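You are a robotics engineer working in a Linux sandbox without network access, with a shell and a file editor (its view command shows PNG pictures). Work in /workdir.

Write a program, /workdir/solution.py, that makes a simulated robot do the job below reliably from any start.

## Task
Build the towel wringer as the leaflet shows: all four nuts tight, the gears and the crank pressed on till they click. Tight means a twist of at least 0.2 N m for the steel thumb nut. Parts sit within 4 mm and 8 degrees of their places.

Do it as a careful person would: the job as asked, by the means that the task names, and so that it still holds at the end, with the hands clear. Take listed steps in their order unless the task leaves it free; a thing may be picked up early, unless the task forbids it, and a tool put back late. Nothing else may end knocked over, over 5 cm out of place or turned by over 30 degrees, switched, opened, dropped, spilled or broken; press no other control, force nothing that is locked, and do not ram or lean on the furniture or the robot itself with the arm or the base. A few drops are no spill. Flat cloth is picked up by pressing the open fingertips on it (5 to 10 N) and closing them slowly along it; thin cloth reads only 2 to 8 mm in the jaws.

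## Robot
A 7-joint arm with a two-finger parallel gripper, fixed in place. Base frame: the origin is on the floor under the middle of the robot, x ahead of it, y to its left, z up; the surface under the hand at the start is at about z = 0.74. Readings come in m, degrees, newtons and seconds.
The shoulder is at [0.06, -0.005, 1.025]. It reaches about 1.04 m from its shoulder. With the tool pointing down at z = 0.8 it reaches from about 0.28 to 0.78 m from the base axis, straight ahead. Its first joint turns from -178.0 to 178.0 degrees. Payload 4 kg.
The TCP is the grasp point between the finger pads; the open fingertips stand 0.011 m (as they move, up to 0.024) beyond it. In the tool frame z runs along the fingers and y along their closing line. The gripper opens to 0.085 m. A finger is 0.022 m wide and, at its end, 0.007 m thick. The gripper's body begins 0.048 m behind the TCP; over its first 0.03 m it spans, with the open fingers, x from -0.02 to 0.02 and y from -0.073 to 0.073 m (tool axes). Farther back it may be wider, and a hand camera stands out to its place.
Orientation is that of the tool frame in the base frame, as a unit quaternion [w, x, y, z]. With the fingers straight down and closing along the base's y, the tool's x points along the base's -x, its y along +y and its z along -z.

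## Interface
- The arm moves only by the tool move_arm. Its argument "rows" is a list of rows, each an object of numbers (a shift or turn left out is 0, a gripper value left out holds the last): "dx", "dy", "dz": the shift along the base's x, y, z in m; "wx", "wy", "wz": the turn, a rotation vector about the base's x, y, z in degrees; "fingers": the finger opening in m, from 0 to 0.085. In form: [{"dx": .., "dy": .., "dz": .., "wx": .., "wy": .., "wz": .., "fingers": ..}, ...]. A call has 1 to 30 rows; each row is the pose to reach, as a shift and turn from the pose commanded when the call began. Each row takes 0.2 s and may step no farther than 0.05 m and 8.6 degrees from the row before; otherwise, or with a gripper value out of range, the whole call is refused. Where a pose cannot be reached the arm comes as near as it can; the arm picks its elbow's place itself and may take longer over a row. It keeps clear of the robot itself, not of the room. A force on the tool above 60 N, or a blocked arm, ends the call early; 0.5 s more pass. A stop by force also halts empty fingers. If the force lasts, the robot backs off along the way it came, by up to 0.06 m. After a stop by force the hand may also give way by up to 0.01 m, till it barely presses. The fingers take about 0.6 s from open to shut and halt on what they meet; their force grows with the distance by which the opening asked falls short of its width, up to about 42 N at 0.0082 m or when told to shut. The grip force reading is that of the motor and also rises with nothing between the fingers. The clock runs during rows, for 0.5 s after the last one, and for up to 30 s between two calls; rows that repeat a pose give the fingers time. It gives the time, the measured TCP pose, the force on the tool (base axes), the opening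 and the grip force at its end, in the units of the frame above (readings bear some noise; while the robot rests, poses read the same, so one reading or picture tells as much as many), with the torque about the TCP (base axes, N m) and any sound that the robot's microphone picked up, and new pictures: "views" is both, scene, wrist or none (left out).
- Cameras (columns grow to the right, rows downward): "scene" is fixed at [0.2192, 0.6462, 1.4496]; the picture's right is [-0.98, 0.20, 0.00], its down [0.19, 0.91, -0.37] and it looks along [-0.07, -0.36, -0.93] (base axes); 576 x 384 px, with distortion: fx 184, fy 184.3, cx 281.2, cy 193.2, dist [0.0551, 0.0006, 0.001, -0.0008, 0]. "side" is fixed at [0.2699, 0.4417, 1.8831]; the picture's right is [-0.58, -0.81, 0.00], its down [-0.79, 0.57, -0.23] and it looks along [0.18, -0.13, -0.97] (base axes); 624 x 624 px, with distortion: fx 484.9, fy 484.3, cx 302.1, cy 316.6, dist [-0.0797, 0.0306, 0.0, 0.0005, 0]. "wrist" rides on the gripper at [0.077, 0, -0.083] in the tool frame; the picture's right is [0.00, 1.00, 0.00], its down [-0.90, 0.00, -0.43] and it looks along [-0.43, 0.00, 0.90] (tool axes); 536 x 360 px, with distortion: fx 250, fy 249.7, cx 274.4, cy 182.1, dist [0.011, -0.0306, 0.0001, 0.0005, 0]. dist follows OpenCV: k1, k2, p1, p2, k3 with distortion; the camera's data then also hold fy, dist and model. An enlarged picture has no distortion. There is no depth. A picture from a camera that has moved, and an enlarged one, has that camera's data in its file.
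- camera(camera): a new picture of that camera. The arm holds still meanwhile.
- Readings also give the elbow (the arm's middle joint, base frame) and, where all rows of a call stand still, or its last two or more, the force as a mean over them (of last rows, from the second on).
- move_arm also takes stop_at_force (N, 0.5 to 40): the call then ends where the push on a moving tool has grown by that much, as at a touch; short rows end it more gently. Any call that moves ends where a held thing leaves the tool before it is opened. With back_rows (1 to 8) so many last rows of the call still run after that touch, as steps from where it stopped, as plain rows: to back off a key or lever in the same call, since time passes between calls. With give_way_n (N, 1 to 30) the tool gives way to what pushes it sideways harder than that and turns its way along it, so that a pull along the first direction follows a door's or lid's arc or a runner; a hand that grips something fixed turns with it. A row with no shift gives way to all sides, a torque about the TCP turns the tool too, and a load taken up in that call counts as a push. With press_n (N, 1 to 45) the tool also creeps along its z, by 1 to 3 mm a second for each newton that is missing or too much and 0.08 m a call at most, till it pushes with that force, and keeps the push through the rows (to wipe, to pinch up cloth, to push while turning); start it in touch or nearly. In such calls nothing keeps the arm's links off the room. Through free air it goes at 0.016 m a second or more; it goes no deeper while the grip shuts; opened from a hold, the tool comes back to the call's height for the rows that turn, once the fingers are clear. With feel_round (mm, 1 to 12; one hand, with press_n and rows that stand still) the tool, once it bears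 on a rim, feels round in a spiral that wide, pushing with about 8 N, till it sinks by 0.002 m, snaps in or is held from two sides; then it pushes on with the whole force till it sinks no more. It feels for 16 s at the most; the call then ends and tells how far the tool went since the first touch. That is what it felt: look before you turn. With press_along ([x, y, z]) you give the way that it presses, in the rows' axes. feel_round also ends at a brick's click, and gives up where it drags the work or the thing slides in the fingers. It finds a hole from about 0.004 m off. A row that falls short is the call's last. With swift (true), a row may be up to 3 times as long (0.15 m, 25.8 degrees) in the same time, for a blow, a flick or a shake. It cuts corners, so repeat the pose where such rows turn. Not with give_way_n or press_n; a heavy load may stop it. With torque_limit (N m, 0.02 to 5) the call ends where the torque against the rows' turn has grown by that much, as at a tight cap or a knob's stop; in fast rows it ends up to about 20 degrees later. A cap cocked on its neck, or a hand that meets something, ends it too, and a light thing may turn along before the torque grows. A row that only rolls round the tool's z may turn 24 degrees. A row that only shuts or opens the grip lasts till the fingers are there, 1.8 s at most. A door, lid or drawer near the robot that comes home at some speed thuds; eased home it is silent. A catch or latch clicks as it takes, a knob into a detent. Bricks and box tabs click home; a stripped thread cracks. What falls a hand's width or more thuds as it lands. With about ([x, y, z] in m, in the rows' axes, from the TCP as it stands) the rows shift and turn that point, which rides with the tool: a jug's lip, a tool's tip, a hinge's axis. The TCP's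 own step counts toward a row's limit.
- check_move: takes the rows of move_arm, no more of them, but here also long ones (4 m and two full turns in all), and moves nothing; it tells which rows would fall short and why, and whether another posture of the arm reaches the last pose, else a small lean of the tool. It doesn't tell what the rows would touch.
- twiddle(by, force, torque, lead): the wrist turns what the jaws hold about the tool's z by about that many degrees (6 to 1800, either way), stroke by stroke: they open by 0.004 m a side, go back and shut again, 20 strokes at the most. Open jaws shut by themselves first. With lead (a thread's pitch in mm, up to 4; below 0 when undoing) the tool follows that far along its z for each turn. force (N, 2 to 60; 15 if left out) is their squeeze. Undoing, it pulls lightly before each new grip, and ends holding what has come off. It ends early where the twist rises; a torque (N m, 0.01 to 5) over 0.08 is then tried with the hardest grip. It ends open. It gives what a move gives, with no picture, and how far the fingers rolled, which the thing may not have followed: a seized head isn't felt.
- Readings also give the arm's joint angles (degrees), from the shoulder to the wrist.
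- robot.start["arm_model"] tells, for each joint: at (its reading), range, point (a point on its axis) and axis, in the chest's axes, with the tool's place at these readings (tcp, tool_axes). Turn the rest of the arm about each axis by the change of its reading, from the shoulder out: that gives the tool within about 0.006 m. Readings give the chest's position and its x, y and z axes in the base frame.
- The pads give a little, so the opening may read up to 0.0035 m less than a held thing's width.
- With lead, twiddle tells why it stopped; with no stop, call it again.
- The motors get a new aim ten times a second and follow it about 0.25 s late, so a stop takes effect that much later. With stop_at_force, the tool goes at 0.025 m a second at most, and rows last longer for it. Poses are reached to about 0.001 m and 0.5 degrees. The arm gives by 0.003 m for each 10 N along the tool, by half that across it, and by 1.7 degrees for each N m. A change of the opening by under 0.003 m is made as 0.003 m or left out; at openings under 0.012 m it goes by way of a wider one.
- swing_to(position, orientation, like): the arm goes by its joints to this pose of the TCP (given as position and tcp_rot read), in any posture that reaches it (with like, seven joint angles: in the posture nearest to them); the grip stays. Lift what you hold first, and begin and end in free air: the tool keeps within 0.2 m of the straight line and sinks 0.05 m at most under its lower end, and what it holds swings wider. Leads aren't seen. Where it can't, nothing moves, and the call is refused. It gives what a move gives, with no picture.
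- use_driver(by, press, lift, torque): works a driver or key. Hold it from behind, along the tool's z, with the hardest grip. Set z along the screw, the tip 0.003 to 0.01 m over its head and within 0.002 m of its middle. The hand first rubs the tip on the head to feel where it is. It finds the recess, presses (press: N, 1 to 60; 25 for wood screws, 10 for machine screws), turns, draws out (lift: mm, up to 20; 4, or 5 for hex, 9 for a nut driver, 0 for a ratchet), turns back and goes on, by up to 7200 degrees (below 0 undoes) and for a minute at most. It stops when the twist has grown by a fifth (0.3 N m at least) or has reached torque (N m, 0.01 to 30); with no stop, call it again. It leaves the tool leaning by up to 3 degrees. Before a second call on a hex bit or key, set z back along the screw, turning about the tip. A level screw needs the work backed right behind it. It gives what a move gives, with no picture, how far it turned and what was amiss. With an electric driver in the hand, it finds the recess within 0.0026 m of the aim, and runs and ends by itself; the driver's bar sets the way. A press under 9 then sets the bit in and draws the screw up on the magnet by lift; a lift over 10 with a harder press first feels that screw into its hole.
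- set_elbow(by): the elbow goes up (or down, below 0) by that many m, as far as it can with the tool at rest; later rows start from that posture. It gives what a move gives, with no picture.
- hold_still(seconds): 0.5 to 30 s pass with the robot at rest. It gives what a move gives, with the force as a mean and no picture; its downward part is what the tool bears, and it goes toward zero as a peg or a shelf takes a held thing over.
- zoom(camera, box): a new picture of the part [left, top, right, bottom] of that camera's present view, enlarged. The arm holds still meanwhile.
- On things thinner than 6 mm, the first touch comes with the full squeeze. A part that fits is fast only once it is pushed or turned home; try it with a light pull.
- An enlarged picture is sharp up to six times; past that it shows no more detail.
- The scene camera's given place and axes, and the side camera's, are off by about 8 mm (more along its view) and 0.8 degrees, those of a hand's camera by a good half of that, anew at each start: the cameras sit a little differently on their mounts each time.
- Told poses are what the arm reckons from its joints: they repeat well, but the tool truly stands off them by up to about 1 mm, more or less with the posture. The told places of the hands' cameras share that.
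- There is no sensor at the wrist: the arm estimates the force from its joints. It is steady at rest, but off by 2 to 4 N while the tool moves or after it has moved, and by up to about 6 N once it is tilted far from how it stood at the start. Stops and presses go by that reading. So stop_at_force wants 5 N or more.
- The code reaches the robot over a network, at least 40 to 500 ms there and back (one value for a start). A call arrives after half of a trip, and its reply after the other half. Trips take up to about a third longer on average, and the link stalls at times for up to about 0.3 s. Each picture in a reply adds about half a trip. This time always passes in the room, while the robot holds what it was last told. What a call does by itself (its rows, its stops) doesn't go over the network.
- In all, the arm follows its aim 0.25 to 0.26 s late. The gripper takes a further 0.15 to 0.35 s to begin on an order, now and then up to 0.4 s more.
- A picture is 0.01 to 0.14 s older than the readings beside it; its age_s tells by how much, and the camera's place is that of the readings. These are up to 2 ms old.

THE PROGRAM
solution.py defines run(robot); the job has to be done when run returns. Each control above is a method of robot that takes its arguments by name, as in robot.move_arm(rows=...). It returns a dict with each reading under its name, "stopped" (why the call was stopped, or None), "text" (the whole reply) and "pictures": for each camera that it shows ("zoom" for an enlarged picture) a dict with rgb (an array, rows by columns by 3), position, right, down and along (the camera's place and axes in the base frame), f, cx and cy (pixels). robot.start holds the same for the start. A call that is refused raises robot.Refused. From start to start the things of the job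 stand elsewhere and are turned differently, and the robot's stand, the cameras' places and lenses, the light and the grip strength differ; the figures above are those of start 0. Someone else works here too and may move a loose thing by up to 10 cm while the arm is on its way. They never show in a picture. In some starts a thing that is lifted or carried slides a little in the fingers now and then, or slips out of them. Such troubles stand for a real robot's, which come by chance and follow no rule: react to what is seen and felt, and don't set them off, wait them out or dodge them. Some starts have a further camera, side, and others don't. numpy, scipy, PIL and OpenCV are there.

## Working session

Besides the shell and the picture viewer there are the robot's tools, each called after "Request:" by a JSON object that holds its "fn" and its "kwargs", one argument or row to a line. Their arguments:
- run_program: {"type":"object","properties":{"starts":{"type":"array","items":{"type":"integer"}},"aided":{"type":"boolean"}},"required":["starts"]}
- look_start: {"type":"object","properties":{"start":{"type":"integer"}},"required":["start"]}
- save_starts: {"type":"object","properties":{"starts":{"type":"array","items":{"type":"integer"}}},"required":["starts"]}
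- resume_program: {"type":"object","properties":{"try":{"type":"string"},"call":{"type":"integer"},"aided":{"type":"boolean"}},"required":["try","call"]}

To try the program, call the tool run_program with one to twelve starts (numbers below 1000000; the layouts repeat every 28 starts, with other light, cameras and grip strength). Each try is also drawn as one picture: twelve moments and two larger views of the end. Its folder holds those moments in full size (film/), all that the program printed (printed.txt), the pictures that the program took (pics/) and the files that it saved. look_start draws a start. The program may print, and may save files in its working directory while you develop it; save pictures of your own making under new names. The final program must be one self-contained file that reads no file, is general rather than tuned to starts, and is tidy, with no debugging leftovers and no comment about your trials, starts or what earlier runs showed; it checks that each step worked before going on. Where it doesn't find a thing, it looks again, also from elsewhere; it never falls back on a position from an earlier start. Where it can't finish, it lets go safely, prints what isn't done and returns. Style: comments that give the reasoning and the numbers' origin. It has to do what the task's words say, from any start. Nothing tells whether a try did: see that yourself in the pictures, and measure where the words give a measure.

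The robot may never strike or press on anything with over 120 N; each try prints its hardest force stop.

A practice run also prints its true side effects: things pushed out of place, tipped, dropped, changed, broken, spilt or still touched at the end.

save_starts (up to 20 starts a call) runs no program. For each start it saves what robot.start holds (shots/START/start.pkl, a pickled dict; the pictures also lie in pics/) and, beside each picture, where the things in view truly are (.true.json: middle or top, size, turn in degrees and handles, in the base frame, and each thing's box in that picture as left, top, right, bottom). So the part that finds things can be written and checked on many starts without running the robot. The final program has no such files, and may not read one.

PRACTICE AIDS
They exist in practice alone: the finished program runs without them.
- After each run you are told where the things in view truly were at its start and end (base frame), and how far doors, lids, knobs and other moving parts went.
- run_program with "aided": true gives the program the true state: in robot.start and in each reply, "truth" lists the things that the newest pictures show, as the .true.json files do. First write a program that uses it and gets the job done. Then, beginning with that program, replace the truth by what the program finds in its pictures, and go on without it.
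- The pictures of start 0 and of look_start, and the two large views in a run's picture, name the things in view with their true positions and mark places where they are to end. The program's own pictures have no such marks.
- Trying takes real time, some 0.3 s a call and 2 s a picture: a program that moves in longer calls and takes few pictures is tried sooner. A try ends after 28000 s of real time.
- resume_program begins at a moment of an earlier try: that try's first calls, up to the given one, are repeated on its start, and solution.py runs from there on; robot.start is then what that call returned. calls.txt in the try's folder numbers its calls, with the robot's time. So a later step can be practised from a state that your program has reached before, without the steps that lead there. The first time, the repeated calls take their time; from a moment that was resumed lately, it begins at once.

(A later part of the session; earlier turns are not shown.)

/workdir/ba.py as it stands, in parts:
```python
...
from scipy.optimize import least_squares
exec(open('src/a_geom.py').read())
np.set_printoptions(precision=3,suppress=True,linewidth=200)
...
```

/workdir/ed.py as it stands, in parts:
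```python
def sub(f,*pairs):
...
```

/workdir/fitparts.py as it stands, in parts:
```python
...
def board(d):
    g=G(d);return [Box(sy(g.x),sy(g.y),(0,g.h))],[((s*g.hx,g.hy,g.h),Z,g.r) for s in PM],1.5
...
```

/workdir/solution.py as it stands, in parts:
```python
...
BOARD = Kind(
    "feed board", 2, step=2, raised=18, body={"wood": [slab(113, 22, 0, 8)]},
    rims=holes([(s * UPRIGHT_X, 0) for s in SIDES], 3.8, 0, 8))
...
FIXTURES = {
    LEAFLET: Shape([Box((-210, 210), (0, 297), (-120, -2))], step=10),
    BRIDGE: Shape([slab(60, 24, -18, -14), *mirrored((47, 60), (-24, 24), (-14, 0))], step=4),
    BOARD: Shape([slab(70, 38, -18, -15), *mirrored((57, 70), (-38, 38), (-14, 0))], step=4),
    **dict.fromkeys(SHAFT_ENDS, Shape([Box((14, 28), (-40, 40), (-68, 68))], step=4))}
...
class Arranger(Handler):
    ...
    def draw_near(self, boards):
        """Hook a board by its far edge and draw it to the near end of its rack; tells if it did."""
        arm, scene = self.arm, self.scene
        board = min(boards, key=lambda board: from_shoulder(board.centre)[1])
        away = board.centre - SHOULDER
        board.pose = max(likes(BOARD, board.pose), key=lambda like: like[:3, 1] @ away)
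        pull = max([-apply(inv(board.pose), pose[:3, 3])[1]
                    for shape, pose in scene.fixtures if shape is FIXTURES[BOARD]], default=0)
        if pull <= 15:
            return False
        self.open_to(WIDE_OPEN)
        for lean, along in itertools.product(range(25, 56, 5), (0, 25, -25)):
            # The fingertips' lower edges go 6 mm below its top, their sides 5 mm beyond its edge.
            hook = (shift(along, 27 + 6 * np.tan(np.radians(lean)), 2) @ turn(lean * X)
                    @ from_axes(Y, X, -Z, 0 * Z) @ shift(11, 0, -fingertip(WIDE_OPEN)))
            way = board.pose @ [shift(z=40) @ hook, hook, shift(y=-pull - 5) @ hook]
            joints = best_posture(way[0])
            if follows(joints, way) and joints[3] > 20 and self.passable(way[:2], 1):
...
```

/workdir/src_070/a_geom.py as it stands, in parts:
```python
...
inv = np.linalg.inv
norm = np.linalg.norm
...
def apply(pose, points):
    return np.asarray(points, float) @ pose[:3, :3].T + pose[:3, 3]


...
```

```bash
cd /workdir && sed -n '1,30p;78,270p' src/c_parts.py; cat src/d_arm.py
```

```text
# ---------------------------------------------------------------------------------------------
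# The kit. Sizes were measured by fitting these shapes to enlarged pictures from several sides.
# ---------------------------------------------------------------------------------------------

SIDES = (1, -1)
CORNERS = tuple(itertools.product(SIDES, SIDES))


def slab(half_x, half_y, bottom, top):
    return Box((-half_x, half_x), (-half_y, half_y), (bottom, top))


def mirrored(xs, ys, zs):
    """A box and those of its mirror images in x and y that differ from it."""
    spans = {(tuple(sorted(s * np.array(xs))), tuple(sorted(t * np.array(ys)))) for s, t in CORNERS}
    return [Box(x, y, zs) for x, y in sorted(spans)]


def lathe(*profile, at=(0, 0)):
    """A turned piece with the given (z, radius) profile."""
    return [Rod((*at, a[0]), (*at, b[0]), a[1], b[1])
            for a, b in zip(profile, profile[1:]) if a[0] != b[0]]


def holes(places, radius, *heights):
    return [((*place, z), Z, radius) for place in places for z in heights]


FRAME = Kind(
    "frame", 1, step=4, sure=0.35,
    body={"green": [slab(125, 70, 0, 11), *mirrored((92.2, 107.8), (-35.6, 35.6), (1, 64.3)),
                    *mirrored((92.2, 107.8), (12.8, 35.6), (64.3, 152.5)),
                    *mirrored((92.2, 107.8), (35.6, 84.7), (84, 94.3))]},
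    details=[*mirrored((82.8, 85.6), (-32, 32), (1, 14.3)),
             *mirrored((24.6, 82.8), (29.2, 32), (1, 14.3)),
             *[rod for at in STUDS for rod in
               lathe((152.5, 6), (180, 6), (180, 2.9), (200.5, 2.9), (202, 2), at=at)],
             *[rod for at in PEGS for rod in lathe((94.3, 2.8), (106, 2.8), (108, 1.6), at=at)]])
PAN = Kind(
    "drip pan", 1, step=2, tipped=(90 * X,), sure=0.33,      # its edges are mere glints
    body={"grey": [slab(76, 23, 0, 1.6), *mirrored((-76, 76), (25.2, 27.2), (1.6, 22)),
                   *mirrored((78.4, 80.4), (-23, 23), (1.6, 22))]})
BLOCK = Kind(
    "bearing block", 2, step=1, tipped=(90 * X, 90 * Y, 180 * X),
    body={"brass": [slab(11.35, 11.85, 0, 11.7),
                    *mirrored((-11.35, 11.35), (6.7, 11.85), (11.7, 26)),
                    *mirrored((8.7, 11.35), (11.85, 16.9), (0, 26))]})
LOWER_ROLLER = Kind(
    "lower roller", 1, period=0, step=2, laid=(90 * Y,), raised=5.6,
    body={"white": lathe((-86, 22), (86, 22))},
    details=[*lathe((-113.5, 5.9), (-88, 5.9), (-88, 20), (-86, 22)),
             *lathe((86, 22), (88, 20), (88, 5.9), (113.5, 5.9), (113.5, 5), (127.5, 5),
                    (127.5, 4), (142.5, 4), (143.5, 3))])
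UPPER_ROLLER = Kind(
    "upper roller", 1, period=0, step=2, laid=(90 * Y,), raised=5.6,
    body={"blue": lathe((-86, 22), (86, 22))},
    details=[*[rod for s in SIDES for rod in lathe(*[(s * z, r) for z, r in (
                 (86, 22), (88, 20), (88, 15), (90.3, 15), (90.3, 11.7), (109, 11.7), (109, 5.9),
                 (113.5, 5.9))])],
             *lathe((113.5, 5), (123.5, 5), (124.5, 4))])
BOARD = Kind(
    "feed board", 2, step=2, raised=18, body={"wood": [slab(113, 22, 0, 8)]},
    rims=holes([(s * UPRIGHT_X, 0) for s in SIDES], 3.8, 0, 8))
SADDLE = Kind(
    "pressure saddle", 2, step=1, tipped=(90 * X, 90 * Y, 143 * X, 128 * Y, 180 * X),
    body={"white": [slab(11.4, 11.9, 4.7, 13.8), *mirrored((8.7, 11.4), (11.9, 16.9), (4.7, 13.8)),
                    *lathe((13.8, 4.9), (22, 4.9))]},
    details=[*mirrored((-8.6, 8.6), (8, 11.8), (0, 4.7)), *lathe((22, 4.9), (24, 3.5))])
SPRING = Kind(
    "spring", 2, period=0, step=1, raised=1, tipped=(90 * Y,),
    body={"red": lathe((1, 8.7), (25, 8.7))}, rims=holes([(0, 0)], 5.4, 1, 25))
BRIDGE = Kind(
    "bridge", 1, step=2, raised=18, rims=holes(STUDS, 3.9, 0, 8),
    body={"green": [slab(86.3, 16, 0, 8), *mirrored((86.3, 114), (-39.9, 39.9), (0, 8))]})
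NUT = Kind(
    "thumb nut", 4, period=0, step=1, tipped=(90 * Y, 180 * Y), bore=(1, 14),
    body={"grey": lathe((0, 7), (4.4, 7), (4.4, 12.4), (15, 12.4))},
    rims=holes([(0, 0)], 4, 0) + holes([(0, 0)], 3.3, 15))
GEAR = Kind(
    "gear", 2, period=0, tipped=(90 * Y, 180 * Y), sure=0.3,        # its teeth are not modelled
    body={"black": lathe((0, 22.8), (10, 22.8))}, rims=holes([(0, 0)], 5.3, 0, 10))
GEAR.rests[1][2, 3] = 21.5      # on its edge, it stands lower than the tips of its teeth suggest
CRANK = Kind(
    "crank", 1, period=360, rims=holes([(0, 0)], 4.1, 0, 16), wobble=(0, 0, 0.7, 3, 3, 0),
    # On its side it slopes by 1.5 degrees, since its handle is thinner than its hub.
    laid=[rotvec_of(turn(1.5 * Y) @ turn(s * 90 * X)) for s in SIDES] + [0 * X],
    body={"brown": lathe((13, 9), (45, 9.4), at=(61, 0)),
          "green": [*lathe((0, 11), (16, 11)), Box((8, 61), (-7, 7), (0, 7))]},
    details=[*lathe((0, 7), (7, 7), (7, 6), (13, 9), at=(61, 0)),
             *lathe((45, 9.4), (56, 5.9), at=(61, 0))])

# The rollers look alike end for end but for these shaft ends, which take the gears.
SHAFT_ENDS = {LOWER_ROLLER: Shape(lathe((128, 4), (143, 4)), step=1),
              UPPER_ROLLER: Shape(lathe((120, 5), (124, 5)), step=1)}
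# A gear looks alike on both sides but for this chamfer of its bore, which has to go on first.
CHAMFER = Shape(lathe((0, 6.3), (0.3, 6.3)), step=0.5)
OVERTURNED = turn(180 * X, GEAR.shape.centre)

# An A3 sheet that leans back by 30 degrees, ruled into three rows.
LEAFLET = Kind(
    "leaflet", 1, period=360, step=10, sure=0.3, laid=(60 * X,),
    body={"print": [Box((-210, 210), (0, 297), (-1.5, 0)), Box((-203, 203), (8, 94), (0, 0.2)),
                    Box((-203, 203), (181, 267), (0, 0.2))]},
    skin={"print": np.array([(x, y, 0) for x in range(-175, 176, 25) for y in (25, 70)])})

# What stays on the table, in the axes of the thing that it bears.
FIXTURES = {
    LEAFLET: Shape([Box((-210, 210), (0, 297), (-120, -2))], step=10),
    BRIDGE: Shape([slab(60, 24, -18, -14), *mirrored((47, 60), (-24, 24), (-14, 0))], step=4),
    BOARD: Shape([slab(70, 38, -18, -15), *mirrored((57, 70), (-38, 38), (-14, 0))], step=4),
    **dict.fromkeys(SHAFT_ENDS, Shape([Box((14, 28), (-40, 40), (-68, 68))], step=4))}

# The large ones come first, as each find hides its pixels from the later searches.
KINDS = (FRAME, LEAFLET, BRIDGE, UPPER_ROLLER, LOWER_ROLLER, BOARD, CRANK, GEAR, BLOCK, SPRING,
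         PAN, SADDLE, NUT)

# The doubt about the pose of a thing that lies on the table, and of one that fell on other things.
ON_TABLE, ASKEW = (5, 5, 0.01, 0.01, 0.01, 8), (5, 5, 6, 8, 8, 8)
# The heights of those: the frame's base, the laden racks, the boards, the posts and the bridge.
LEDGES = (12, 26, 103, 150, 188)


def scan(view, kind, rest, props=()):
    """(score, pose) of where a kind seems to lie as rest does; on one of the props, if given."""
    blockers = view.hand + view.blockers
    view = view.halved if kind.shape.radius > 100 else view
    looks = kind.looks(rest)
    material, points = next(iter(looks.items()))
    anchor, foot = apply(rest, points.mean(0)), kind.foot(rest)
    free = ~view.silhouette(blockers, foot + 2)
    scale = view.scale(view.on_level(view.middle, anchor[2])[0])
    girth = max(0.3, 0.3 * scale * np.median(np.std(points, axis=0)))
    like = cv2.GaussianBlur(view.paint(material) * free, (0, 0), girth)
    # A thing's middle may be a bore or in shade, and the frame's covered by what is built in.
    like = cv2.morphologyEx(like, cv2.MORPH_DILATE if kind is FRAME else cv2.MORPH_CLOSE,
                            np.ones((1 + int((90 if kind is FRAME else 12) * scale),) * 2))
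    edgy = cv2.GaussianBlur(view.edge_maps.max(0) * free, (0, 0), 0.4 * scale * kind.shape.radius)
    stride = 2 if len(points) > 1 else 1
    spots = view.on_level(
        stride * np.argwhere(((like > 0.45) & (edgy > 0.08))[::stride, ::stride])[:, ::-1],
        anchor[2])
    out = norm((spots - SHOULDER)[:, :2], axis=1)
    spots = spots[(out > 245) & (out < 1150)]      # past the robot's own stand, and not too far
    if props:
        spots = spots[np.min([shape.distance(apply(inv(pose), spots + (foot - anchor[2]) * Z))
                              for shape, pose in props], axis=0) < 5 + kind.shape.radius / 3]
    # What is hidden or outside the picture counts neither for nor much against a pose.
    layers = [np.where(free, layer, 0.2) for layer in view.edge_maps]
    layers += [np.where(free, view.paint(name), 0.3) for name in looks]
    layers = np.pad(np.float32(layers), ((0, 0), (1, 1), (1, 1)), constant_values=0.25)
    period = kind.period if abs(rest[2, 2]) > 0.99 else 360 if kind.period else 180
    yaws = np.arange(0, max(period, 1), np.degrees(2.5 / (scale * kind.shape.radius)))
    found = []
    # Within a tile the outline is seen from much the same side.
    tiles = (spots[:, :2] // 150) @ (1, 100)
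    for tile in (spots[tiles == key] for key in np.unique(tiles)):
        moves = np.float32((tile - tile.mean(0)) @ view.pose[:3, :3]).T[:, :, None]

        def gather(points, layer):
            x, y, z = moves + np.float32((points - view.eye) @ view.pose[:3, :3]).T[:, None]
            column, row = (
                (along / z * np.float32(focal) + np.float32(middle + 1.5)).clip(0, int(size) + 1)
                .astype(np.int32) for along, focal, middle, size
                in zip((x, y), view.focal, view.middle, view.size))
            return layers.take((np.int32(layer) * layers.shape[1] + row) * layers.shape[2]
                               + column).mean(1)

        for yaw in yaws:
            pose = shift(*tile.mean(0)) @ turn(yaw * Z) @ shift(*-anchor) @ rest
            if kind is LEAFLET and abs(wrap(heading(pose[:, 1]) - heading(tile[0]))) > 50:
                continue        # it stands facing the reader
            points, _, normals = view.trace(kind.rough, pose)
            some = slice(None, None, len(points) // 70 + 1)
            score = gather(points[some], np.round(heading(normals[some].T) / 22.5) % 8)
            for layer, skin in enumerate(looks.values(), 8):
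                score *= gather(apply(pose, skin), layer) ** (1 / len(looks))
            found += [(score[k], tile[k], yaw)
                      for k in np.argsort(-score)[:max(3, 200 // len(yaws))] if score[k] > 0.08]
    peaks = []
    for score, spot, yaw in sorted(found, key=first, reverse=True):
        if all(norm(spot - other) > 15 or abs(wrap(yaw - turned, period or 1)) > 40
               for _, other, turned in peaks):
            peaks.append((score, spot, yaw))
            if len(peaks) == kind.count + 9:
                break
    return [(score, shift(*spot) @ turn(yaw * Z) @ shift(*-anchor) @ rest)
            for score, spot, yaw in peaks]


def likeness(views, kind, pose):
    """How well (0-1) the colours at a pose suit the kind."""
    shares = []
    for name, skin in kind.looks(pose).items():
        values = []
        for view in views:
            points = apply(pose, skin)
            column, row = view.project(points[view.sees(points)]).round().astype(int).T
            values += list(view.paint(name)[row, column])
        shares.append(np.mean(values) if values else 0.3)
    return np.prod(shares) ** (1 / len(shares))


def candidates(views, kind, rests, props=()):
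    """Poses of a kind that the views bear out together, the best first, with their scores."""
    guesses = [(score, pose, index) for index, view in enumerate(views) for rest in rests
               for score, pose in scan(view, kind, rest, props)]
    if not guesses:
        return []
    scores, poses, sources = map(np.array, zip(*guesses))
    centres = (poses @ np.r_[kind.shape.centre, 1])[:, :3]
    near = norm(centres[:, None] - centres, axis=2) < 7 + kind.shape.radius / 15
    # What truly lies on the table turns up at the same spot in several views.
    votes = sum(np.max(near * scores * (sources == index), axis=1) for index in set(sources))
    chosen = []
    for k in np.argsort(-scores * np.sqrt(votes)):
        if near[k, chosen].sum() < 3 and len(chosen) < 8 + 5 * kind.count:
            chosen.append(k)
    found = [fit(views, kind.shape, pose, ASKEW if props else ON_TABLE, (6, 4, 2))
             for pose in poses[chosen]]
    return sorted(((support * likeness(views, kind, pose), pose) for pose, support in found),
                  key=first, reverse=True)


# ---------------------------------------------------------------------------------------------
# The arm and the hand.
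# ---------------------------------------------------------------------------------------------

# The lengths follow from robot.start["arm_model"]; the limits are its ranges less a reserve.
SHOULDER = np.array([60.0, 0.0, 1025.0])
UPPER_ARM, OFFSET, FOREARM, WRIST_TO_TCP = 420.8, 11.8, 314.3, 309.5
LINKS = (0 * Z, UPPER_ARM * Z - OFFSET * Y, OFFSET * Y, FOREARM * Z, 0 * Z, WRIST_TO_TCP * Z, 0 * Z)
JOINT_AXES = (Z, Y, -Z, Y, -Z, Y, -Z)
JOINT_LIMITS = np.array([93, 120, 170, 140, 167, 112, 167])     # the first: short of the mast
STRAIGHTEST_ELBOW = 12
STEEPEST_UPPER_ARM = 6      # upright, the first and third joints wander against each other

# The hand camera's nominal pose in the tool frame, for choosing where to look from.
CAMERA = from_axes(Y, (-0.903, 0, -0.429), (-0.429, 0, 0.903), (77, 0, -83))
FINGERS_DOWN = turn(180 * X)
WIDE_OPEN = 85


class Trouble(Exception):
    """A step did not work out; the message tells what was seen or felt."""


def fingertip(opening):
    """How far the fingertips stand beyond the TCP: they swing on links 57 mm long."""
    return 24 - 57.15 * (0.9945 - np.sqrt(1 - ((opening / 2 - 6) / 57.15) ** 2))


@lru_cache(maxsize=None)
def finger_shape(opening):
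    tip, half = fingertip(opening), opening / 2
    return Shape([*mirrored((-11, 11), (half, half + 7.5), (tip - 38, tip)),
                  *mirrored((-8, 8), (half + 7, half + 15), (tip - 38, tip - 6)),
                  *mirrored((-14, 14), (half + 1, half + 32), (tip - 64, tip - 36)),
                  *mirrored((-20, 20), (0.6 * half, 62 + 0.13 * opening), (-110, tip - 59)),
                  slab(20, 40, -110, -68)], step=5)


# The gripping faces of the open fingers, as the camera shows them.
PAD_FACES = Shape(mirrored((-11, 11), (42.85, 42.9), (-26.5, 10.9)), step=1)

# The gripper's base, the wrist, and the camera housings on it.
WRIST_SHAPE = Shape([*lathe((-90, 39), (-135, 39), (-135, 48), (-360, 48)),
                     Box((38, 100), (-13, 13), (-130, -80)), Box((38, 80), (-47, 47), (-176, -137)),
                     Box((-58, -37), (-20, 20), (-136, -80))], step=10)
# The forearm's lower half, in axes at the wrist; the rest of the arm stays above all things.
FOREARM_SHAPE = Shape(lathe((-180, 56), (-30, 48)), step=15)


def chain(joints):
    """The pose before each joint, and last the tool's."""
    poses = [shift(*SHOULDER)]
    for angle, axis, link in zip(joints, JOINT_AXES, LINKS):
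        poses.append(poses[-1] @ turn(angle * axis) @ shift(*link))
    return poses[:-1] + [poses[-1] @ turn(180 * Z)]


def tool_pose(joints):
    return chain(joints)[-1]


def pose_error(joints, offsets):
    """What takes a told pose to the true one, if the joints stand offsets past their readings."""
    return tool_pose(joints + offsets) @ inv(tool_pose(joints))


def allowed(joints):
    # Bent the other way, the wrist is kept near straight: getting farther takes a wide sweep.
    return (np.all(np.abs(joints) <= JOINT_LIMITS) and joints[1] > STEEPEST_UPPER_ARM
            and joints[3] > STRAIGHTEST_ELBOW and joints[5] > -45)


def reach_for(wrist):
    """The bearing and the shoulder's and elbow's angles that bring the wrist nearest to a point."""
    way = wrist - SHOULDER
    cos = np.clip((way @ way - UPPER_ARM ** 2 - FOREARM ** 2) / (2 * UPPER_ARM * FOREARM), -1, 1)
    shoulder = (heading((way[2], norm(way[:2])))
                - heading((UPPER_ARM + FOREARM * cos, FOREARM * np.sqrt(1 - cos ** 2))))
    return heading(way), shoulder, np.degrees(np.arccos(cos))


def posture(pose, bend=1):
    """Joint angles for a tool pose, elbow up and wrist bent to the side bend; None if none."""
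    bearing, shoulder, elbow = reach_for(apply(pose, -WRIST_TO_TCP * Z))
    rest = (turn(bearing * Z) @ turn((shoulder + elbow) * Y))[:3, :3].T @ pose[:3, :3]
    joints = np.array([bearing, shoulder, 0, elbow, -heading(bend * rest[:, 2]),
                       bend * angle_between(rest[:, 2], Z), heading(bend * rest[2])])
    return joints if allowed(joints) else None


def strain(joints):
    """How awkward a posture is: near a limit, with a stretched elbow or a straight wrist."""
    return (np.sum((joints / JOINT_LIMITS) ** 8) + max(0, 1.6 - joints[3] / 25)
            + max(0, 3 - abs(joints[5]) / 8) + 3 * (joints[5] < 0))


def best_posture(pose):
    """The posture with the wrist bent the usual way, else the other one, else None."""
    usual = posture(pose)
    return posture(pose, -1) if usual is None else usual


def follows(joints, poses):
    """Whether the arm gets from a posture (or None) through near poses with no joint leaping."""
    for pose in poses if joints is not None else ():
        before, joints = joints, posture(pose, np.sign(joints[5]) or 1)
        if joints is None or np.abs(joints - before).max() > 50:
            return False
    return joints is not None


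def between(start, end, step, turn_step=8.0):
    """Poses evenly spaced on the straight way after start, up to end."""
    move, rotvec = end[:3, 3] - start[:3, 3], rotvec_of(end @ inv(start))
    count = max(1, int(np.ceil(max(norm(move) / step, norm(rotvec) / turn_step))))
    return [shift(*move * k / count) @ turn(rotvec * k / count, start[:3, 3]) @ start
            for k in range(1, count + 1)]


def sweep(start, end):
    """Postures 2.5 degrees apart on the line in the joints from start to end."""
    return np.linspace(start, end, 2 + int(np.abs(end - start).max() / 2.5))


class Arm:
    """The robot's calls, in mm and poses.

    Rows count from the pose last commanded, which is not told, and round which the arm scatters
    by 0.3 mm. It is kept in aim: taken from the reading where the robot has set it itself, and
    then bettered by the mean of further readings.
    """

    def __init__(self, robot):
        self.robot, self.reply = robot, robot.start
        self.offsets = np.zeros(7)      # by how much the joints truly stand beyond their readings
        self.aim, self.readings = self.pose, 1
        self.clicked = False            # whether a click has been heard since this was last reset

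    @property
    def error(self):
        return pose_error(self.joints, self.offsets)

    @property
    def pose(self):
        pose = shift(*1000 * np.array(self.reply["position"]))
        pose[:3, :3] = Rotation.from_quat(np.roll(self.reply["tcp_rot"], -1)).as_matrix()
        return self.error @ pose

    @property
    def joints(self):
        return np.array(self.reply["joint angles"])

    @property
    def opening(self):
        return 1000 * self.reply["width"]

    def call(self, name, **arguments):
        """Make a call that moves the arm; gives why it was stopped, or None."""
        try:
            self.reply = getattr(self.robot, name)(**arguments)
        except self.robot.Refused as refusal:
            raise Trouble(f"{name} was refused: {refusal}") from None
        self.aim, self.readings = self.pose, 1
        self.clicked |= any(word in str(self.reply.get("heard")) for word in ("snap", "click"))
        return self.reply["stopped"]

    def trim(self):
        """Count the last reading toward aim; the tool must stand free."""
        self.readings = min(self.readings + 1, 4)
        miss = np.r_[(self.pose - self.aim)[:3, 3], rotvec_of(self.pose @ inv(self.aim))]
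        miss /= self.readings
        self.aim = shift(*miss[:3]) @ turn(miss[3:], self.aim[:3, 3]) @ self.aim

    def follow(self, poses, opening=None, **options):
        for done in range(0, len(poses), 30):
            start, *part = inv(self.error) @ [self.aim, *poses[done:done + 30]]     # as told
            rows, readings = [], self.readings
            for pose in part:
                values = np.r_[(pose - start)[:3, 3] / 1000, rotvec_of(pose @ inv(start))]
                rows.append(dict(zip(("dx", "dy", "dz", "wx", "wy", "wz"), values.tolist())))
                if opening is not None:
                    rows[-1]["fingers"] = float(min(opening, WIDE_OPEN)) / 1000
            if self.call("move_arm", rows=rows, **options):
                break
            if set(options) <= {"stop_at_force", "torque_limit"}:
                self.aim, self.readings = self.error @ part[-1], readings
        return self.reply["stopped"]

    def move(self, pose, step=30, turn_step=8.0, **options):
        """Go straight to a pose, step mm a row; the last row is doubled to let the arm settle."""
        return self.follow(between(self.aim, pose, step, turn_step) + [pose], **options)

    def grip(self, opening):
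        self.follow([self.aim], opening)

    def swing(self, joints, halvings=4):
        """Go to a posture on a line in the joints."""
        poses = [tool_pose(step) for step in sweep(self.joints, joints)]
        stray = np.array([pose[:3, 3] for pose in poses])
        stray -= np.linspace(stray[0], stray[-1], len(stray))
        # swing_to keeps to that line only where the tool neither strays nor dips much on it.
        if norm(stray, axis=1).max() < 150 and stray[:, 2].min() > -35:
            quaternion = np.roll(Rotation.from_matrix(poses[-1][:3, :3]).as_quat(), 1)
            with contextlib.suppress(Trouble):
                return self.call("swing_to", position=(poses[-1][:3, 3] / 1000).tolist(),
                                 orientation=quaternion.tolist(), like=joints.tolist())
        if halvings:
            return (self.swing((self.joints + joints) / 2, halvings - 1)
                    or self.swing(joints, halvings - 1))
        # Rows take the tool the same way, but let the elbow wander, so they do short pieces only.
        return self.follow([pose for start, end in zip([self.aim] + poses[1:], poses[1:])
                            for pose in between(start, end, 30)] + poses[-1:])
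```

```bash
cd /workdir && sed -n '/^class Scene/,$p' src/e_scene.py; cat src/g_look.py
```

```text
class Scene:
    """The table and all that is known to be on it."""

    def __init__(self):
        self.table = 740.0      # as told; measured once the frame is found
        self.things = []
        # (shape, pose) of the robot's column, and later of the racks and of the leaflet's prop
        self.fixtures = [(Shape(lathe((-285, 120), (150, 120)), step=20), shift(*SHOULDER))]
        self.frame = None
        self.extent = None      # the outline of where the kit lay at first
        self.bounds = None      # the outline that the hand keeps within, for fear of walls

    def fence(self):
        centres = np.array([thing.centre for thing in self.things])
        self.extent = ConvexHull(np.vstack([ring(at, Z, 1, np.inf)[0] for at in centres])[:, :2])
        self.bounds = ConvexHull(np.vstack([ring(SHOULDER, Z, 420, 50)[0]] + [
            ring(at, Z, 160, 50)[0] for at in centres])[:, :2])

    def of(self, kind):
        return [thing for thing in self.things if thing.kind is kind]

    def loose(self, kind):
        return [thing for thing in self.of(kind) if thing.built_in is None]

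    def bodies(self, *left_out):
        return [thing.body for thing in self.things if thing not in left_out]

    def obstacles(self, *left_out):
        return self.bodies(*left_out) + self.fixtures

    def move(self, thing, pose):
        thing.pose = pose
        for other in self.things:
            if thing is self.frame and other.built_in is not None:
                other.pose = pose @ other.built_in

    def admits(self, thing):
        """Whether a new thing's place is not taken by a known one."""
        if thing.kind is LEAFLET and (self.frame.centre - thing.centre) @ thing.pose[:3, 2] < 0:
            return False        # it faces the work
        others = self.bodies() + self.fixtures * (thing.kind not in FIXTURES)
        return (gap([thing.body], others, 1) > -2
                and all(norm(thing.centre - other.centre) > 12 for other in self.things))

    def screens(self, thing, pose, tool, camera=CAMERA):
        """Whether other things hide much of a thing at a pose from the camera on the tool."""
        eye, points = apply(tool, camera[:3, 3]), apply(pose, thing.kind.rough.points)
        return np.mean(np.any([shape.hides(apply(inv(at), eye), apply(inv(at), points), 1.0)
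                               for shape, at in self.bodies(thing)], axis=0)) > 0.4

    def room(self, bodies, *left_out, enough=30.0):
        """How far some bodies keep from the table and from all on it, up to enough."""
        corners = np.vstack([apply(pose, shape.corners) for shape, pose in bodies])
        if self.bounds:
            enough = min(enough, depth_in(self.bounds, corners).min())
        return gap(bodies, self.obstacles(*left_out), min(enough, corners[:, 2].min() - self.table))


# ---------------------------------------------------------------------------------------------
# Getting about and finding things.
# ---------------------------------------------------------------------------------------------

BUMP = 15                               # N; well over the drift of the force reading
BERTH = 18                              # mm that a fast move keeps from all things
FAINT = 0.22                            # edge support under which a thing is surely not there
PLAIN = 0.55                            # edge support that leaves no doubt


def calibrate(pose, sights, pad_sights):
    """The camera's mount, the frame's pose and the joints' offsets, from views round the frame.

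    sights are (view of the frame, joint angles); they fix the mount's shift to about 1 mm. That
    shift counts against the fingers, so pad_sights, (view of their pads, told tool pose), then get
    the greater weight.
    """
    # The mount is said to be off by about 5 mm (more along the view) and 0.5 degrees, and the
    # tool by up to 1 mm, which is 0.1 degrees at a joint.
    doubt = np.array([6, 6, 12, 0.6, 0.6, 0.6, 20, 20, 0.3, 0.01, 0.01, 5] + 7 * [0.1])

    def unpack(unknowns):
        mount, offsets = motion(unknowns[:6]), unknowns[12:]
        for view, joints in sights:
            view.pose = pose_error(joints, offsets) @ view.told @ mount
        for view, _ in pad_sights:
            view.pose = view.told @ mount
        return mount, pose @ motion(unknowns[6:12]), offsets

    def refine(unknowns, reaches, pads):
        for reach in reaches:
            frame, matches, rates = unpack(unknowns)[1], [], []
            for view, joints in sights:
                for match in matches_of([view], FRAME.shape, frame, reach):
                    matches.append(match)
                    rates.append(np.column_stack(
                        [-match.rates(view.pose), match.rates(pose @ shift(*unknowns[6:9]))]
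                        + [-match.rates(at)[:, 3:] @ axis
                           for at, axis in zip(chain(joints), JOINT_AXES)]))
            for view, tool in pads:
                for match in 4 * matches_of([view], PAD_FACES, tool, reach / 2):
                    matches.append(match)
                    rates.append(np.pad(-match.rates(view.pose), ((0, 0), (0, 13))))
            unknowns = unknowns + settle(matches, rates, doubt, unknowns)
        return sum(match.support().mean() for match in matches), unknowns

    _, rough = refine(np.zeros(19), (16, 12, 8, 6, 4, 3, 2, 1.5), [])
    # The pads have several edges close together, so they are fitted from several sides.
    return unpack(max((refine(rough + np.pad(nudge, (0, 16)), (3, 2, 1.5, 1, 1, 1), pad_sights)
                       for nudge in 1.5 * np.array([0 * X, X, -X, Y, -Y])), key=first)[1])


def places_near(point, asides):
    """(bearing, radius) of overviews that show a point from so many degrees aside."""
    bearing, radius = from_shoulder(point)
    return [(bearing + aside, np.clip(radius - 40, 400, 720)) for aside in asides]


class Scout:
    """Moves the hand through free air, and keeps the scene up to date with the hand's camera."""

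    def __init__(self, robot):
        self.robot, self.arm, self.scene = robot, Arm(robot), Scene()
        self.held, self.hold = None, None       # the thing in the fingers, and its pose there
        self.mount = np.eye(4)
        picture = robot.camera(camera="wrist")["pictures"]["wrist"]
        self.white = table_colour([picture["rgb"]])
        self.lens = View(picture, self.white)
        self.camera = inv(self.arm.pose) @ self.lens.told

    def load(self, pose):
        return [(self.held.kind.shape, pose @ self.hold)] if self.held else []

    def clearance(self, pose, enough):
        """How far the hand and its load keep from all else at a pose, up to enough."""
        return self.scene.room(hand_bodies(pose, self.arm.opening) + self.load(pose), self.held,
                               enough=enough)

    def passable(self, poses, margin):
        return all(self.clearance(pose, margin) >= margin for pose in poses)

    def sweeps_free(self, *postures, margin=BERTH):
        return all(self.passable(map(tool_pose, sweep(*leg)), margin)
                   for leg in zip(postures, postures[1:]))

    def open_to(self, opening):
        if not self.held and abs(opening - self.arm.opening) > 1.5:
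            self.arm.grip(opening)

    def above(self, pose, joints, height, aside, spare, margin=BERTH):
        """A posture like joints at a height, with a free straight way to a pose; None if none.

        The way keeps spare mm from all things, or else about as much as the pose itself does.
        """
        tightest = self.clearance(pose, spare) - 1
        for option in raised(pose, height, np.sign(joints[5]) or 1, aside):
            way = between(pose, tool_pose(option), 6)
            # The wrist's two rolls may trade against each other, but neither can go round.
            if (np.abs(option - joints).max() < 120 and self.passable(way[-1:], margin)
                    and self.passable(way, tightest)):
                return option
        return None

    def detour(self, starts, ends):
        """Postures from one of starts to one of ends: free ways grow from both till two meet."""
        dice = np.random.default_rng(0)
        trees = [[[joints] for joints in roots] for roots in (starts, ends)]
        for count in range(900 if starts and ends else 0):
            # Short ways with few stops get their chance first.
            spread = min(0.3 + count / 200, 1.2) * np.array([10, 15, 0, 20, 30, 25, 40])
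            short = [[way for way in tree if len(way) <= 1 + count / 250] for tree in trees]
            ways = [some[dice.integers(len(some))] for some in short]
            via = dice.dirichlet((2, 2)) @ [way[-1] for way in ways] + dice.normal(0, spread)
            if allowed(via):
                free = [self.sweeps_free(via, way[-1]) for way in ways]
                if all(free):
                    return [*ways[0], via, *ways[1][::-1]]
                for tree, way in itertools.compress(zip(trees, ways), free):
                    tree.append(way + [via])
        raise Trouble("there is no free way")

    def route(self, goal, joints):
        """Postures, from above the tool to above a pose, between which the arm can swing freely."""
        arm = self.arm
        for aside, spare in ((25, 6), (150, 10), (25, 2), (150, 2)):
            ups, overs = [], []
            for height in self.scene.table + np.arange(70, 440, 30):
                for options, end in ((ups, (arm.aim, arm.joints)), (overs, (goal, joints))):
                    option = self.above(*end, height, aside, spare)
                    options += [] if option is None else [option]
                if ups and overs and self.sweeps_free(ups[-1], overs[-1]):
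                    return ups[-1], overs[-1]
        if overs and not ups:
            # The arm is in a posture of its own choosing, and has to swing out of that.
            for _ in range(8):
                if self.clearance(arm.aim, 70) < 70:
                    self.ease(shift(z=30) @ arm.aim)
            ups = [arm.joints]
        return self.detour(ups, overs)

    def travel(self, goal):
        """Go up, over and down to a pose, no higher than the things on the way ask for."""
        arm, joints = self.arm, best_posture(goal)
        if joints is None:
            raise Trouble("a pose is out of reach")
        if np.abs(joints - arm.joints).max() < 30:
            if self.passable(between(arm.aim, goal, 12), 60):
                return self.freely(arm.move(goal))
            if self.passable(between(arm.aim, goal, 12), 3):
                return self.ease(goal)
        up, *onward = self.route(goal, joints)
        log("route", len(onward), tool_pose(up)[2, 3] - self.scene.table)
        if norm((tool_pose(up) - arm.aim)[:3, 3]) > 2:
            self.freely(arm.move(tool_pose(up), 20))
        # Where the elbow has wandered it is set right first, for which the hand may have to rise.
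        for _ in range(4):
            if any(self.sweeps_free(arm.joints, end, margin=BERTH - 6) for end in (onward[0], up)):
                break
            arm.move(shift(z=30) @ arm.aim, 15)
        if not self.sweeps_free(arm.joints, onward[0], margin=BERTH - 6):
            onward.insert(0, up)
        for joints in onward:
            self.freely(arm.swing(joints))
        if norm((goal - arm.aim)[:3, 3]) > 2:
            self.ease(goal)

    def ease(self, goal):
        """Go straight to a pose near things, slowly enough to stop at an unforeseen touch."""
        start = self.arm.aim
        stopped = self.arm.move(goal, 15, stop_at_force=BUMP)
        # The stop goes by the growth of the force, so a push could build up over short moves.
        if stopped or norm(self.arm.reply["wrist_force"]) > BUMP + 3:
            self.arm.move(between(self.arm.aim, start, 15)[0], 5)
            self.freely(stopped or "the hand bears on something")
        self.arm.trim()

    @staticmethod
    def freely(stopped):
        if stopped:
            raise Trouble(f"a move through free air ended early ({stopped})")

    def pixel_of(self, point):
        self.lens.pose = self.arm.pose @ self.camera @ self.mount
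        self.lens.hand = finger_bodies(self.arm.pose, self.arm.opening)
        return self.lens.project(point)

    def picture(self, target=None, radius=0):
        """A new view; with a target, enlarged to radius mm round it (six times at most)."""
        if target is None:
            picture = self.robot.camera(camera="wrist")["pictures"]["wrist"]
        else:
            middle, size = self.pixel_of(target), self.lens.size
            half = np.minimum(max(30, radius * self.lens.scale(target)) * size / size[1], size / 2)
            middle = np.clip(middle, half, size - half)
            box = np.r_[middle - half, middle + half].tolist()
            picture = self.robot.zoom(camera="wrist", box=box)["pictures"]["zoom"]
        view = View(picture, self.white, self.mount, self.arm.error)
        view.hand = finger_bodies(self.arm.pose, self.arm.opening)
        return view

    def past(self, views, *left_out):
        """The views, knowing that all things but those left out may hide something."""
        for view in views:
            view.blockers = self.scene.bodies(*left_out)
        return views

    def overview(self, bearing, radius):
        """A look at the table from 440 mm above it, where the hand clears all that stands there."""
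        table = self.scene.table
        eye = around_shoulder(np.clip(bearing, -88, 88), 410 + 0.29 * radius, table + 440)
        return looking(eye, around_shoulder(bearing, radius, table))

    def spot_frame(self):
        """The frame's rough pose. The more of the table has been seen, the less proof it takes."""
        guesses, pictures, rest = [], [], shift(z=self.scene.table)
        for bearing, enough in ((25, 0.55), (60, 0.3), (-10, 0.2), (-45, 0.12), (-75, 0.12)):
            self.freely(self.arm.swing(posture(self.overview(bearing, 520))))
            view = self.picture()
            pictures.append(view.rgb)
            view.white = self.white = table_colour(pictures)
            guesses += [(score * likeness([view], FRAME, pose), pose)
                        for score, pose in scan(view, FRAME, rest)]
            score, pose = max(guesses, key=first, default=(0, None))
            log("frame", score)
            if score > enough:
                return pose
        raise Trouble("the frame is not to be seen")

    def upright_views(self, pose):
        """Enlarged views of both uprights of a frame at a pose."""
        return [self.picture(apply(pose, (s * UPRIGHT_X, 0, 120)), 95) for s in SIDES]

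    def find_frame(self):
        """Find the frame, and calibrate the camera, the joints and the table's height on it."""
        arm, scene = self.arm, self.scene
        arm.grip(WIDE_OPEN)
        pose = self.spot_frame()
        middle = apply(pose, 110 * Z)
        bearing, radius = from_shoulder(middle)
        sights, pad_sights = [], []
        # Looks from both sides give depth; rolled ones tell the mount's errors from the frame's.
        for aside, nearer, roll in ((24, 90, 0), (0, 80, 75), (0, 30, 0), (-24, 90, 0),
                                    (0, 80, -75)):
            eyes = [around_shoulder(bearing + share * aside, max(420, radius - nearer) + out,
                                    scene.table + 420)
                    for share in (1, 0.7, 0.4) for out in (0, 30, 60, 90)]
            postures = (posture(looking(eye, middle, share * roll))
                        for share in (1, 0.6) for eye in eyes)
            joints = next((joints for joints in postures if joints is not None), None)
            if joints is not None:
                self.freely(arm.swing(joints))
                pads = self.picture(apply(arm.pose, -8 * Z), 40)
                pads.hand = []
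                pad_sights.append((pads, inv(arm.error) @ arm.pose))
                sights += [(view, arm.joints) for view in self.upright_views(pose)]
        self.mount, pose, arm.offsets = calibrate(pose, sights, pad_sights)
        arm.aim, views = arm.pose, list(map(first, sights))
        pose, support = fit(views, FRAME.shape, pose, (1, 1, 0.1, 0.02, 0.02, 1), (1,))
        log("mount", self.mount[:3, 3], rotvec_of(self.mount), pose[:3, 3], heading(pose[:, 0]), support, len(views), self.arm.offsets)
        if support < FRAME.sure:
            raise Trouble("the frame does not look as expected")
        scene.table, scene.frame = pose[2, 3], Thing(FRAME, pose)
        scene.things.append(scene.frame)

    def close_up(self, thing, views=(), doubt=ON_TABLE, reaches=(5, 3, 2, 1.2, 0.8, 0.8)):
        """Fit a thing in a new enlarged view and the given ones: its pose, score and all views."""
        kind = thing.kind
        views = self.past([*views, self.picture(thing.centre, kind.shape.radius + 6)], thing)
        # A wide search can take a chamfer's one edge for its other, so it has to do clearly better.
        narrow, wide = (fit(views, kind.shape, thing.pose, np.maximum(doubt, kind.wobble), some)
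                        for some in (reaches[-3:], reaches))
        pose, support = wide if wide[1] > narrow[1] + 0.04 else narrow
        log("close_up", kind.name, pose[:3, 3], (pose - thing.pose)[:3, 3], rotvec_of(pose @ inv(thing.pose)), "%.2f %.2f" % (support, likeness(views, kind, pose)))
        return pose, support, views

    def lie_of(self, thing, views, support):
        """The best of all the ways in which a fallen thing may lie there: its support and pose."""
        scene, kind, reaches = self.scene, thing.kind, (6, 4, 3, 2, 1.2, 0.8)
        options, askew = [(support - 0.05, thing.pose)], []
        level = turn(heading(thing.pose[:, 0]) * Z)
        for rest, yaw in itertools.product(kind.rests, range(0, 360, 30)):
            flat = shift(z=scene.table) @ turn(yaw * Z) @ level @ rest
            way = thing.centre - apply(flat, kind.shape.centre)
            if way[2] < 15:
                options.append(fit(views, kind.shape, shift(*way[:2]) @ flat,
                                   np.maximum(ON_TABLE, kind.wobble), reaches)[::-1])
            askew.append(shift(*way) @ flat)
        # With one edge up on something, its middle is nearer the camera on the same line of sight.
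        sight = np.mean([view.eye for view in views], axis=0) - thing.centre
        for axis, angle in itertools.product(level[:3, :2].T, (6, -6, 16, -16, 28, -28, 42, -42)):
            tilted = turn(angle * axis, thing.centre) @ thing.pose
            rise = kind.foot(thing.pose) - kind.foot(tilted)
            askew += [shift(*sight * rise / sight[2]) @ tilted] * int(rise < 25)
        for pose, support in (fit(views, kind.shape, guess, ASKEW, reaches) for guess in askew):
            # Askew it must lean on something, and fit better than so loose a fit does anyway.
            body = [(kind.shape, pose)]
            if (gap(body, scene.obstacles()) < 3
                    and min(gap(body, scene.bodies()), kind.foot(pose) - scene.table) > -2):
                options.append((support - 0.06, pose))
        log("lie", np.array(sorted(map(first, options))[::-1][:8]), options[0][0], max(options, key=first)[1][2])
        return max(options, key=first)

    def confirm(self, thing, stands, doubt, fallen):
        """Refine and score a guess in an enlarged view from the best stand; from two if it fell."""
        def shown(view):
            return view.sees(apply(thing.pose, thing.kind.shape.corners), 10).mean()

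        def merit(stand):
            return (shown(stand[1]) - norm(stand[1].eye - thing.centre) / 1500
                    + 0.03 * (norm((stand[0] - self.arm.pose)[:3, 3]) < 5))

        views, chosen = [], sorted(stands, key=merit, reverse=True)[:1 + fallen]
        for stand, _ in chosen:
            if norm((stand - self.arm.pose)[:3, 3]) > 5:
                self.travel(stand)
            thing.pose, support, views = self.close_up(thing, views, doubt)
            if support < FAINT:
                return 0
        whole = sum(shown(view) > 0.8 for _, view in chosen)
        if fallen and support > thing.kind.sure - 0.1 and whole < 2:
            # In one view alone, or at a picture's rim, the edges of other things can pass for it.
            for place in places_near(thing.centre, (14, -14)):
                if self.look_from([place]):
                    thing.pose, support, views = self.close_up(thing, views, doubt)
        if fallen:
            support, thing.pose = self.lie_of(thing, views, support)
        if thing.kind is GEAR:
            self.tell_sides(thing, views)
        # A spring's ends are alike; it is stood up most easily with the nearer one as its top.
        if thing.kind is SPRING and thing.pose[:3, 2] @ (SHOULDER - thing.centre) < 0:
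            thing.pose = thing.pose @ turn(180 * X, SPRING.shape.centre)
        if thing.kind in SHAFT_ENDS and not self.tell_ends(thing):
            return 0
        return support * min(1, likeness(views, thing.kind, thing.pose) / 0.3)

    def tell_ends(self, roller):
        """Set a roller's pose the right way round; tells whether its ends clearly differ."""
        end, ways = SHAFT_ENDS[roller.kind], [roller.pose, roller.pose @ turn(180 * X)]
        supports = [fit([self.picture(apply(way, end.centre), 30)], end, way, [0.3] * 6, (1,))[1]
                    for way in ways]
        log("ends", np.array(supports))
        roller.pose = ways[int(np.argmax(supports))]
        return np.ptp(supports) > 0.1

    def tell_sides(self, gear, views):
        """Set a gear's pose the right way round."""
        shown, hidden = sorted((gear.pose, gear.pose @ OVERTURNED),
                               key=lambda way: (views[-1].eye - gear.centre) @ way[:3, 2])
        # The chamfer's edge has a support of 0.3 and more, the plain side less than 0.1.
        support = fit(self.past(views, gear), CHAMFER, shown, [0.01] * 6, (1,))[1]
        log("chamfer", support)
        gear.pose = shown if support > 0.19 else hidden

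    def guesses(self, kind, stands, fallen):
        """(hint, pose, doubt) of where a kind may lie: on the table, then on top of things."""
        scene, views = self.scene, [view for _, view in stands]
        rests = [shift(z=scene.table) @ rest for rest in kind.laid + kind.rests * fallen]
        for hint, pose in candidates(self.past(views), kind, rests):
            yield hint, pose, ON_TABLE
        if fallen:
            rests = [shift(z=scene.table + ledge) @ rest for ledge in LEDGES for rest in kind.rests]
            # Nothing stays on the largest bodies, which are the leaflet and the robot's column.
            props = [body for body in scene.obstacles() if body[0].radius < 200]
            for hint, pose in candidates(self.past(views), kind, rests, props):
                yield hint, pose, ASKEW

    def search(self, kinds, stands, fallen=False):
        """Add to the scene those missing things of the kinds that the stands' views show."""
        scene = self.scene
        for kind in self.missing(kinds):
            tried, certain = [], kind.sure + 0.1
            for hint, pose, doubt in self.guesses(kind, stands, fallen):
                thing = Thing(kind, pose)
                near = [score for score, other in tried if norm(thing.centre - other.centre) < 15]
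                if hint > 0.15 and len(near) < 2 and sum(near) < certain and scene.admits(thing):
                    log("candidate", kind.name, "%.2f" % hint, thing.centre)
                    score = hint if kind is LEAFLET else self.confirm(thing, stands, doubt, fallen)
                    tried.append((score, thing))
                if len(scene.of(kind)) + sum(score > certain for score, _ in tried) >= kind.count:
                    break
            for score, thing in sorted(tried, key=first, reverse=True):
                if score > kind.sure and len(scene.of(kind)) < kind.count and scene.admits(thing):
                    scene.things.append(thing)
                    if kind in FIXTURES and not fallen:
                        scene.fixtures.append((FIXTURES[kind], thing.pose))

    def look_from(self, places):
        """The stands (tool pose, view) of overviews at those (bearing, radius) that are free."""
        stands = []
        for pose in itertools.starmap(self.overview, places):
            if posture(pose) is not None and self.passable([pose], BERTH):
                self.travel(pose)
                self.open_to(WIDE_OPEN)
                view = self.picture()
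                view.hand += self.load(self.arm.pose)
                stands.append((self.arm.pose, view))
        return stands

    def missing(self, kinds=KINDS):
        return [kind for kind in kinds if len(self.scene.of(kind)) < kind.count]

    def survey(self, kinds=KINDS, fallen=False):
        """Look over the whole table for what is missing, then again from farther out."""
        bearing, _ = from_shoulder(self.scene.frame.centre)
        rounds = ([(aside, 420) for aside in (-66, -44, -22, 0, 22, 44)]
                  + [(aside, 700) for aside in (32, 10, -12, -36)],
                  [(aside, 620) for aside in (-55, -25, 0, 20)]
                  + [(aside, 350) for aside in (33, 11, -11, -33, -55)])
        for places in rounds:
            if self.missing(kinds):
                stands = self.look_from([(bearing + aside, out) for aside, out in places])
                self.search(kinds, stands, fallen)
```

```bash
cd /workdir && cat > t.py <<'EOF'
from ed import sub
sub('i_','''        pull = max([-apply(inv(board.pose), pose[:3, 3])[1]
                    for shape, pose in scene.fixtures if shape is FIXTURES[BOARD]], default=0)
        if pull <= 15:
''','''        # The rack's two places are 76 mm apart; a board farther from them is no longer on it.
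        pull = max([-apply(inv(board.pose), pose[:3, 3])[1] for shape, pose in scene.fixtures
                    if shape is FIXTURES[BOARD] and norm(pose[:3, 3] - board.centre) < 100] + [0])
        if pull <= 15:
''')
s=open('src/a_geom.py').read()
open('src/a_geom.py','w').write('''"""Builds the towel wringer in the leaflet's order.

The hand's camera is calibrated on the frame, and every part is found by fitting its shape to the
edges in that camera's pictures. Each part is gripped as its seat and the room round it allow,
measured again in the fingers, felt into its seat and checked there. After a trouble the part is
sought anew and the step begins afresh.
"""

'''+s)
EOF
python t.py; sh fin.sh; python -m pyflakes solution.py 2>/dev/null | head
```

```text
2454 solution.py
200:# Each material's log(red / green) and log(blue / green), less those of the grey table, and the
```

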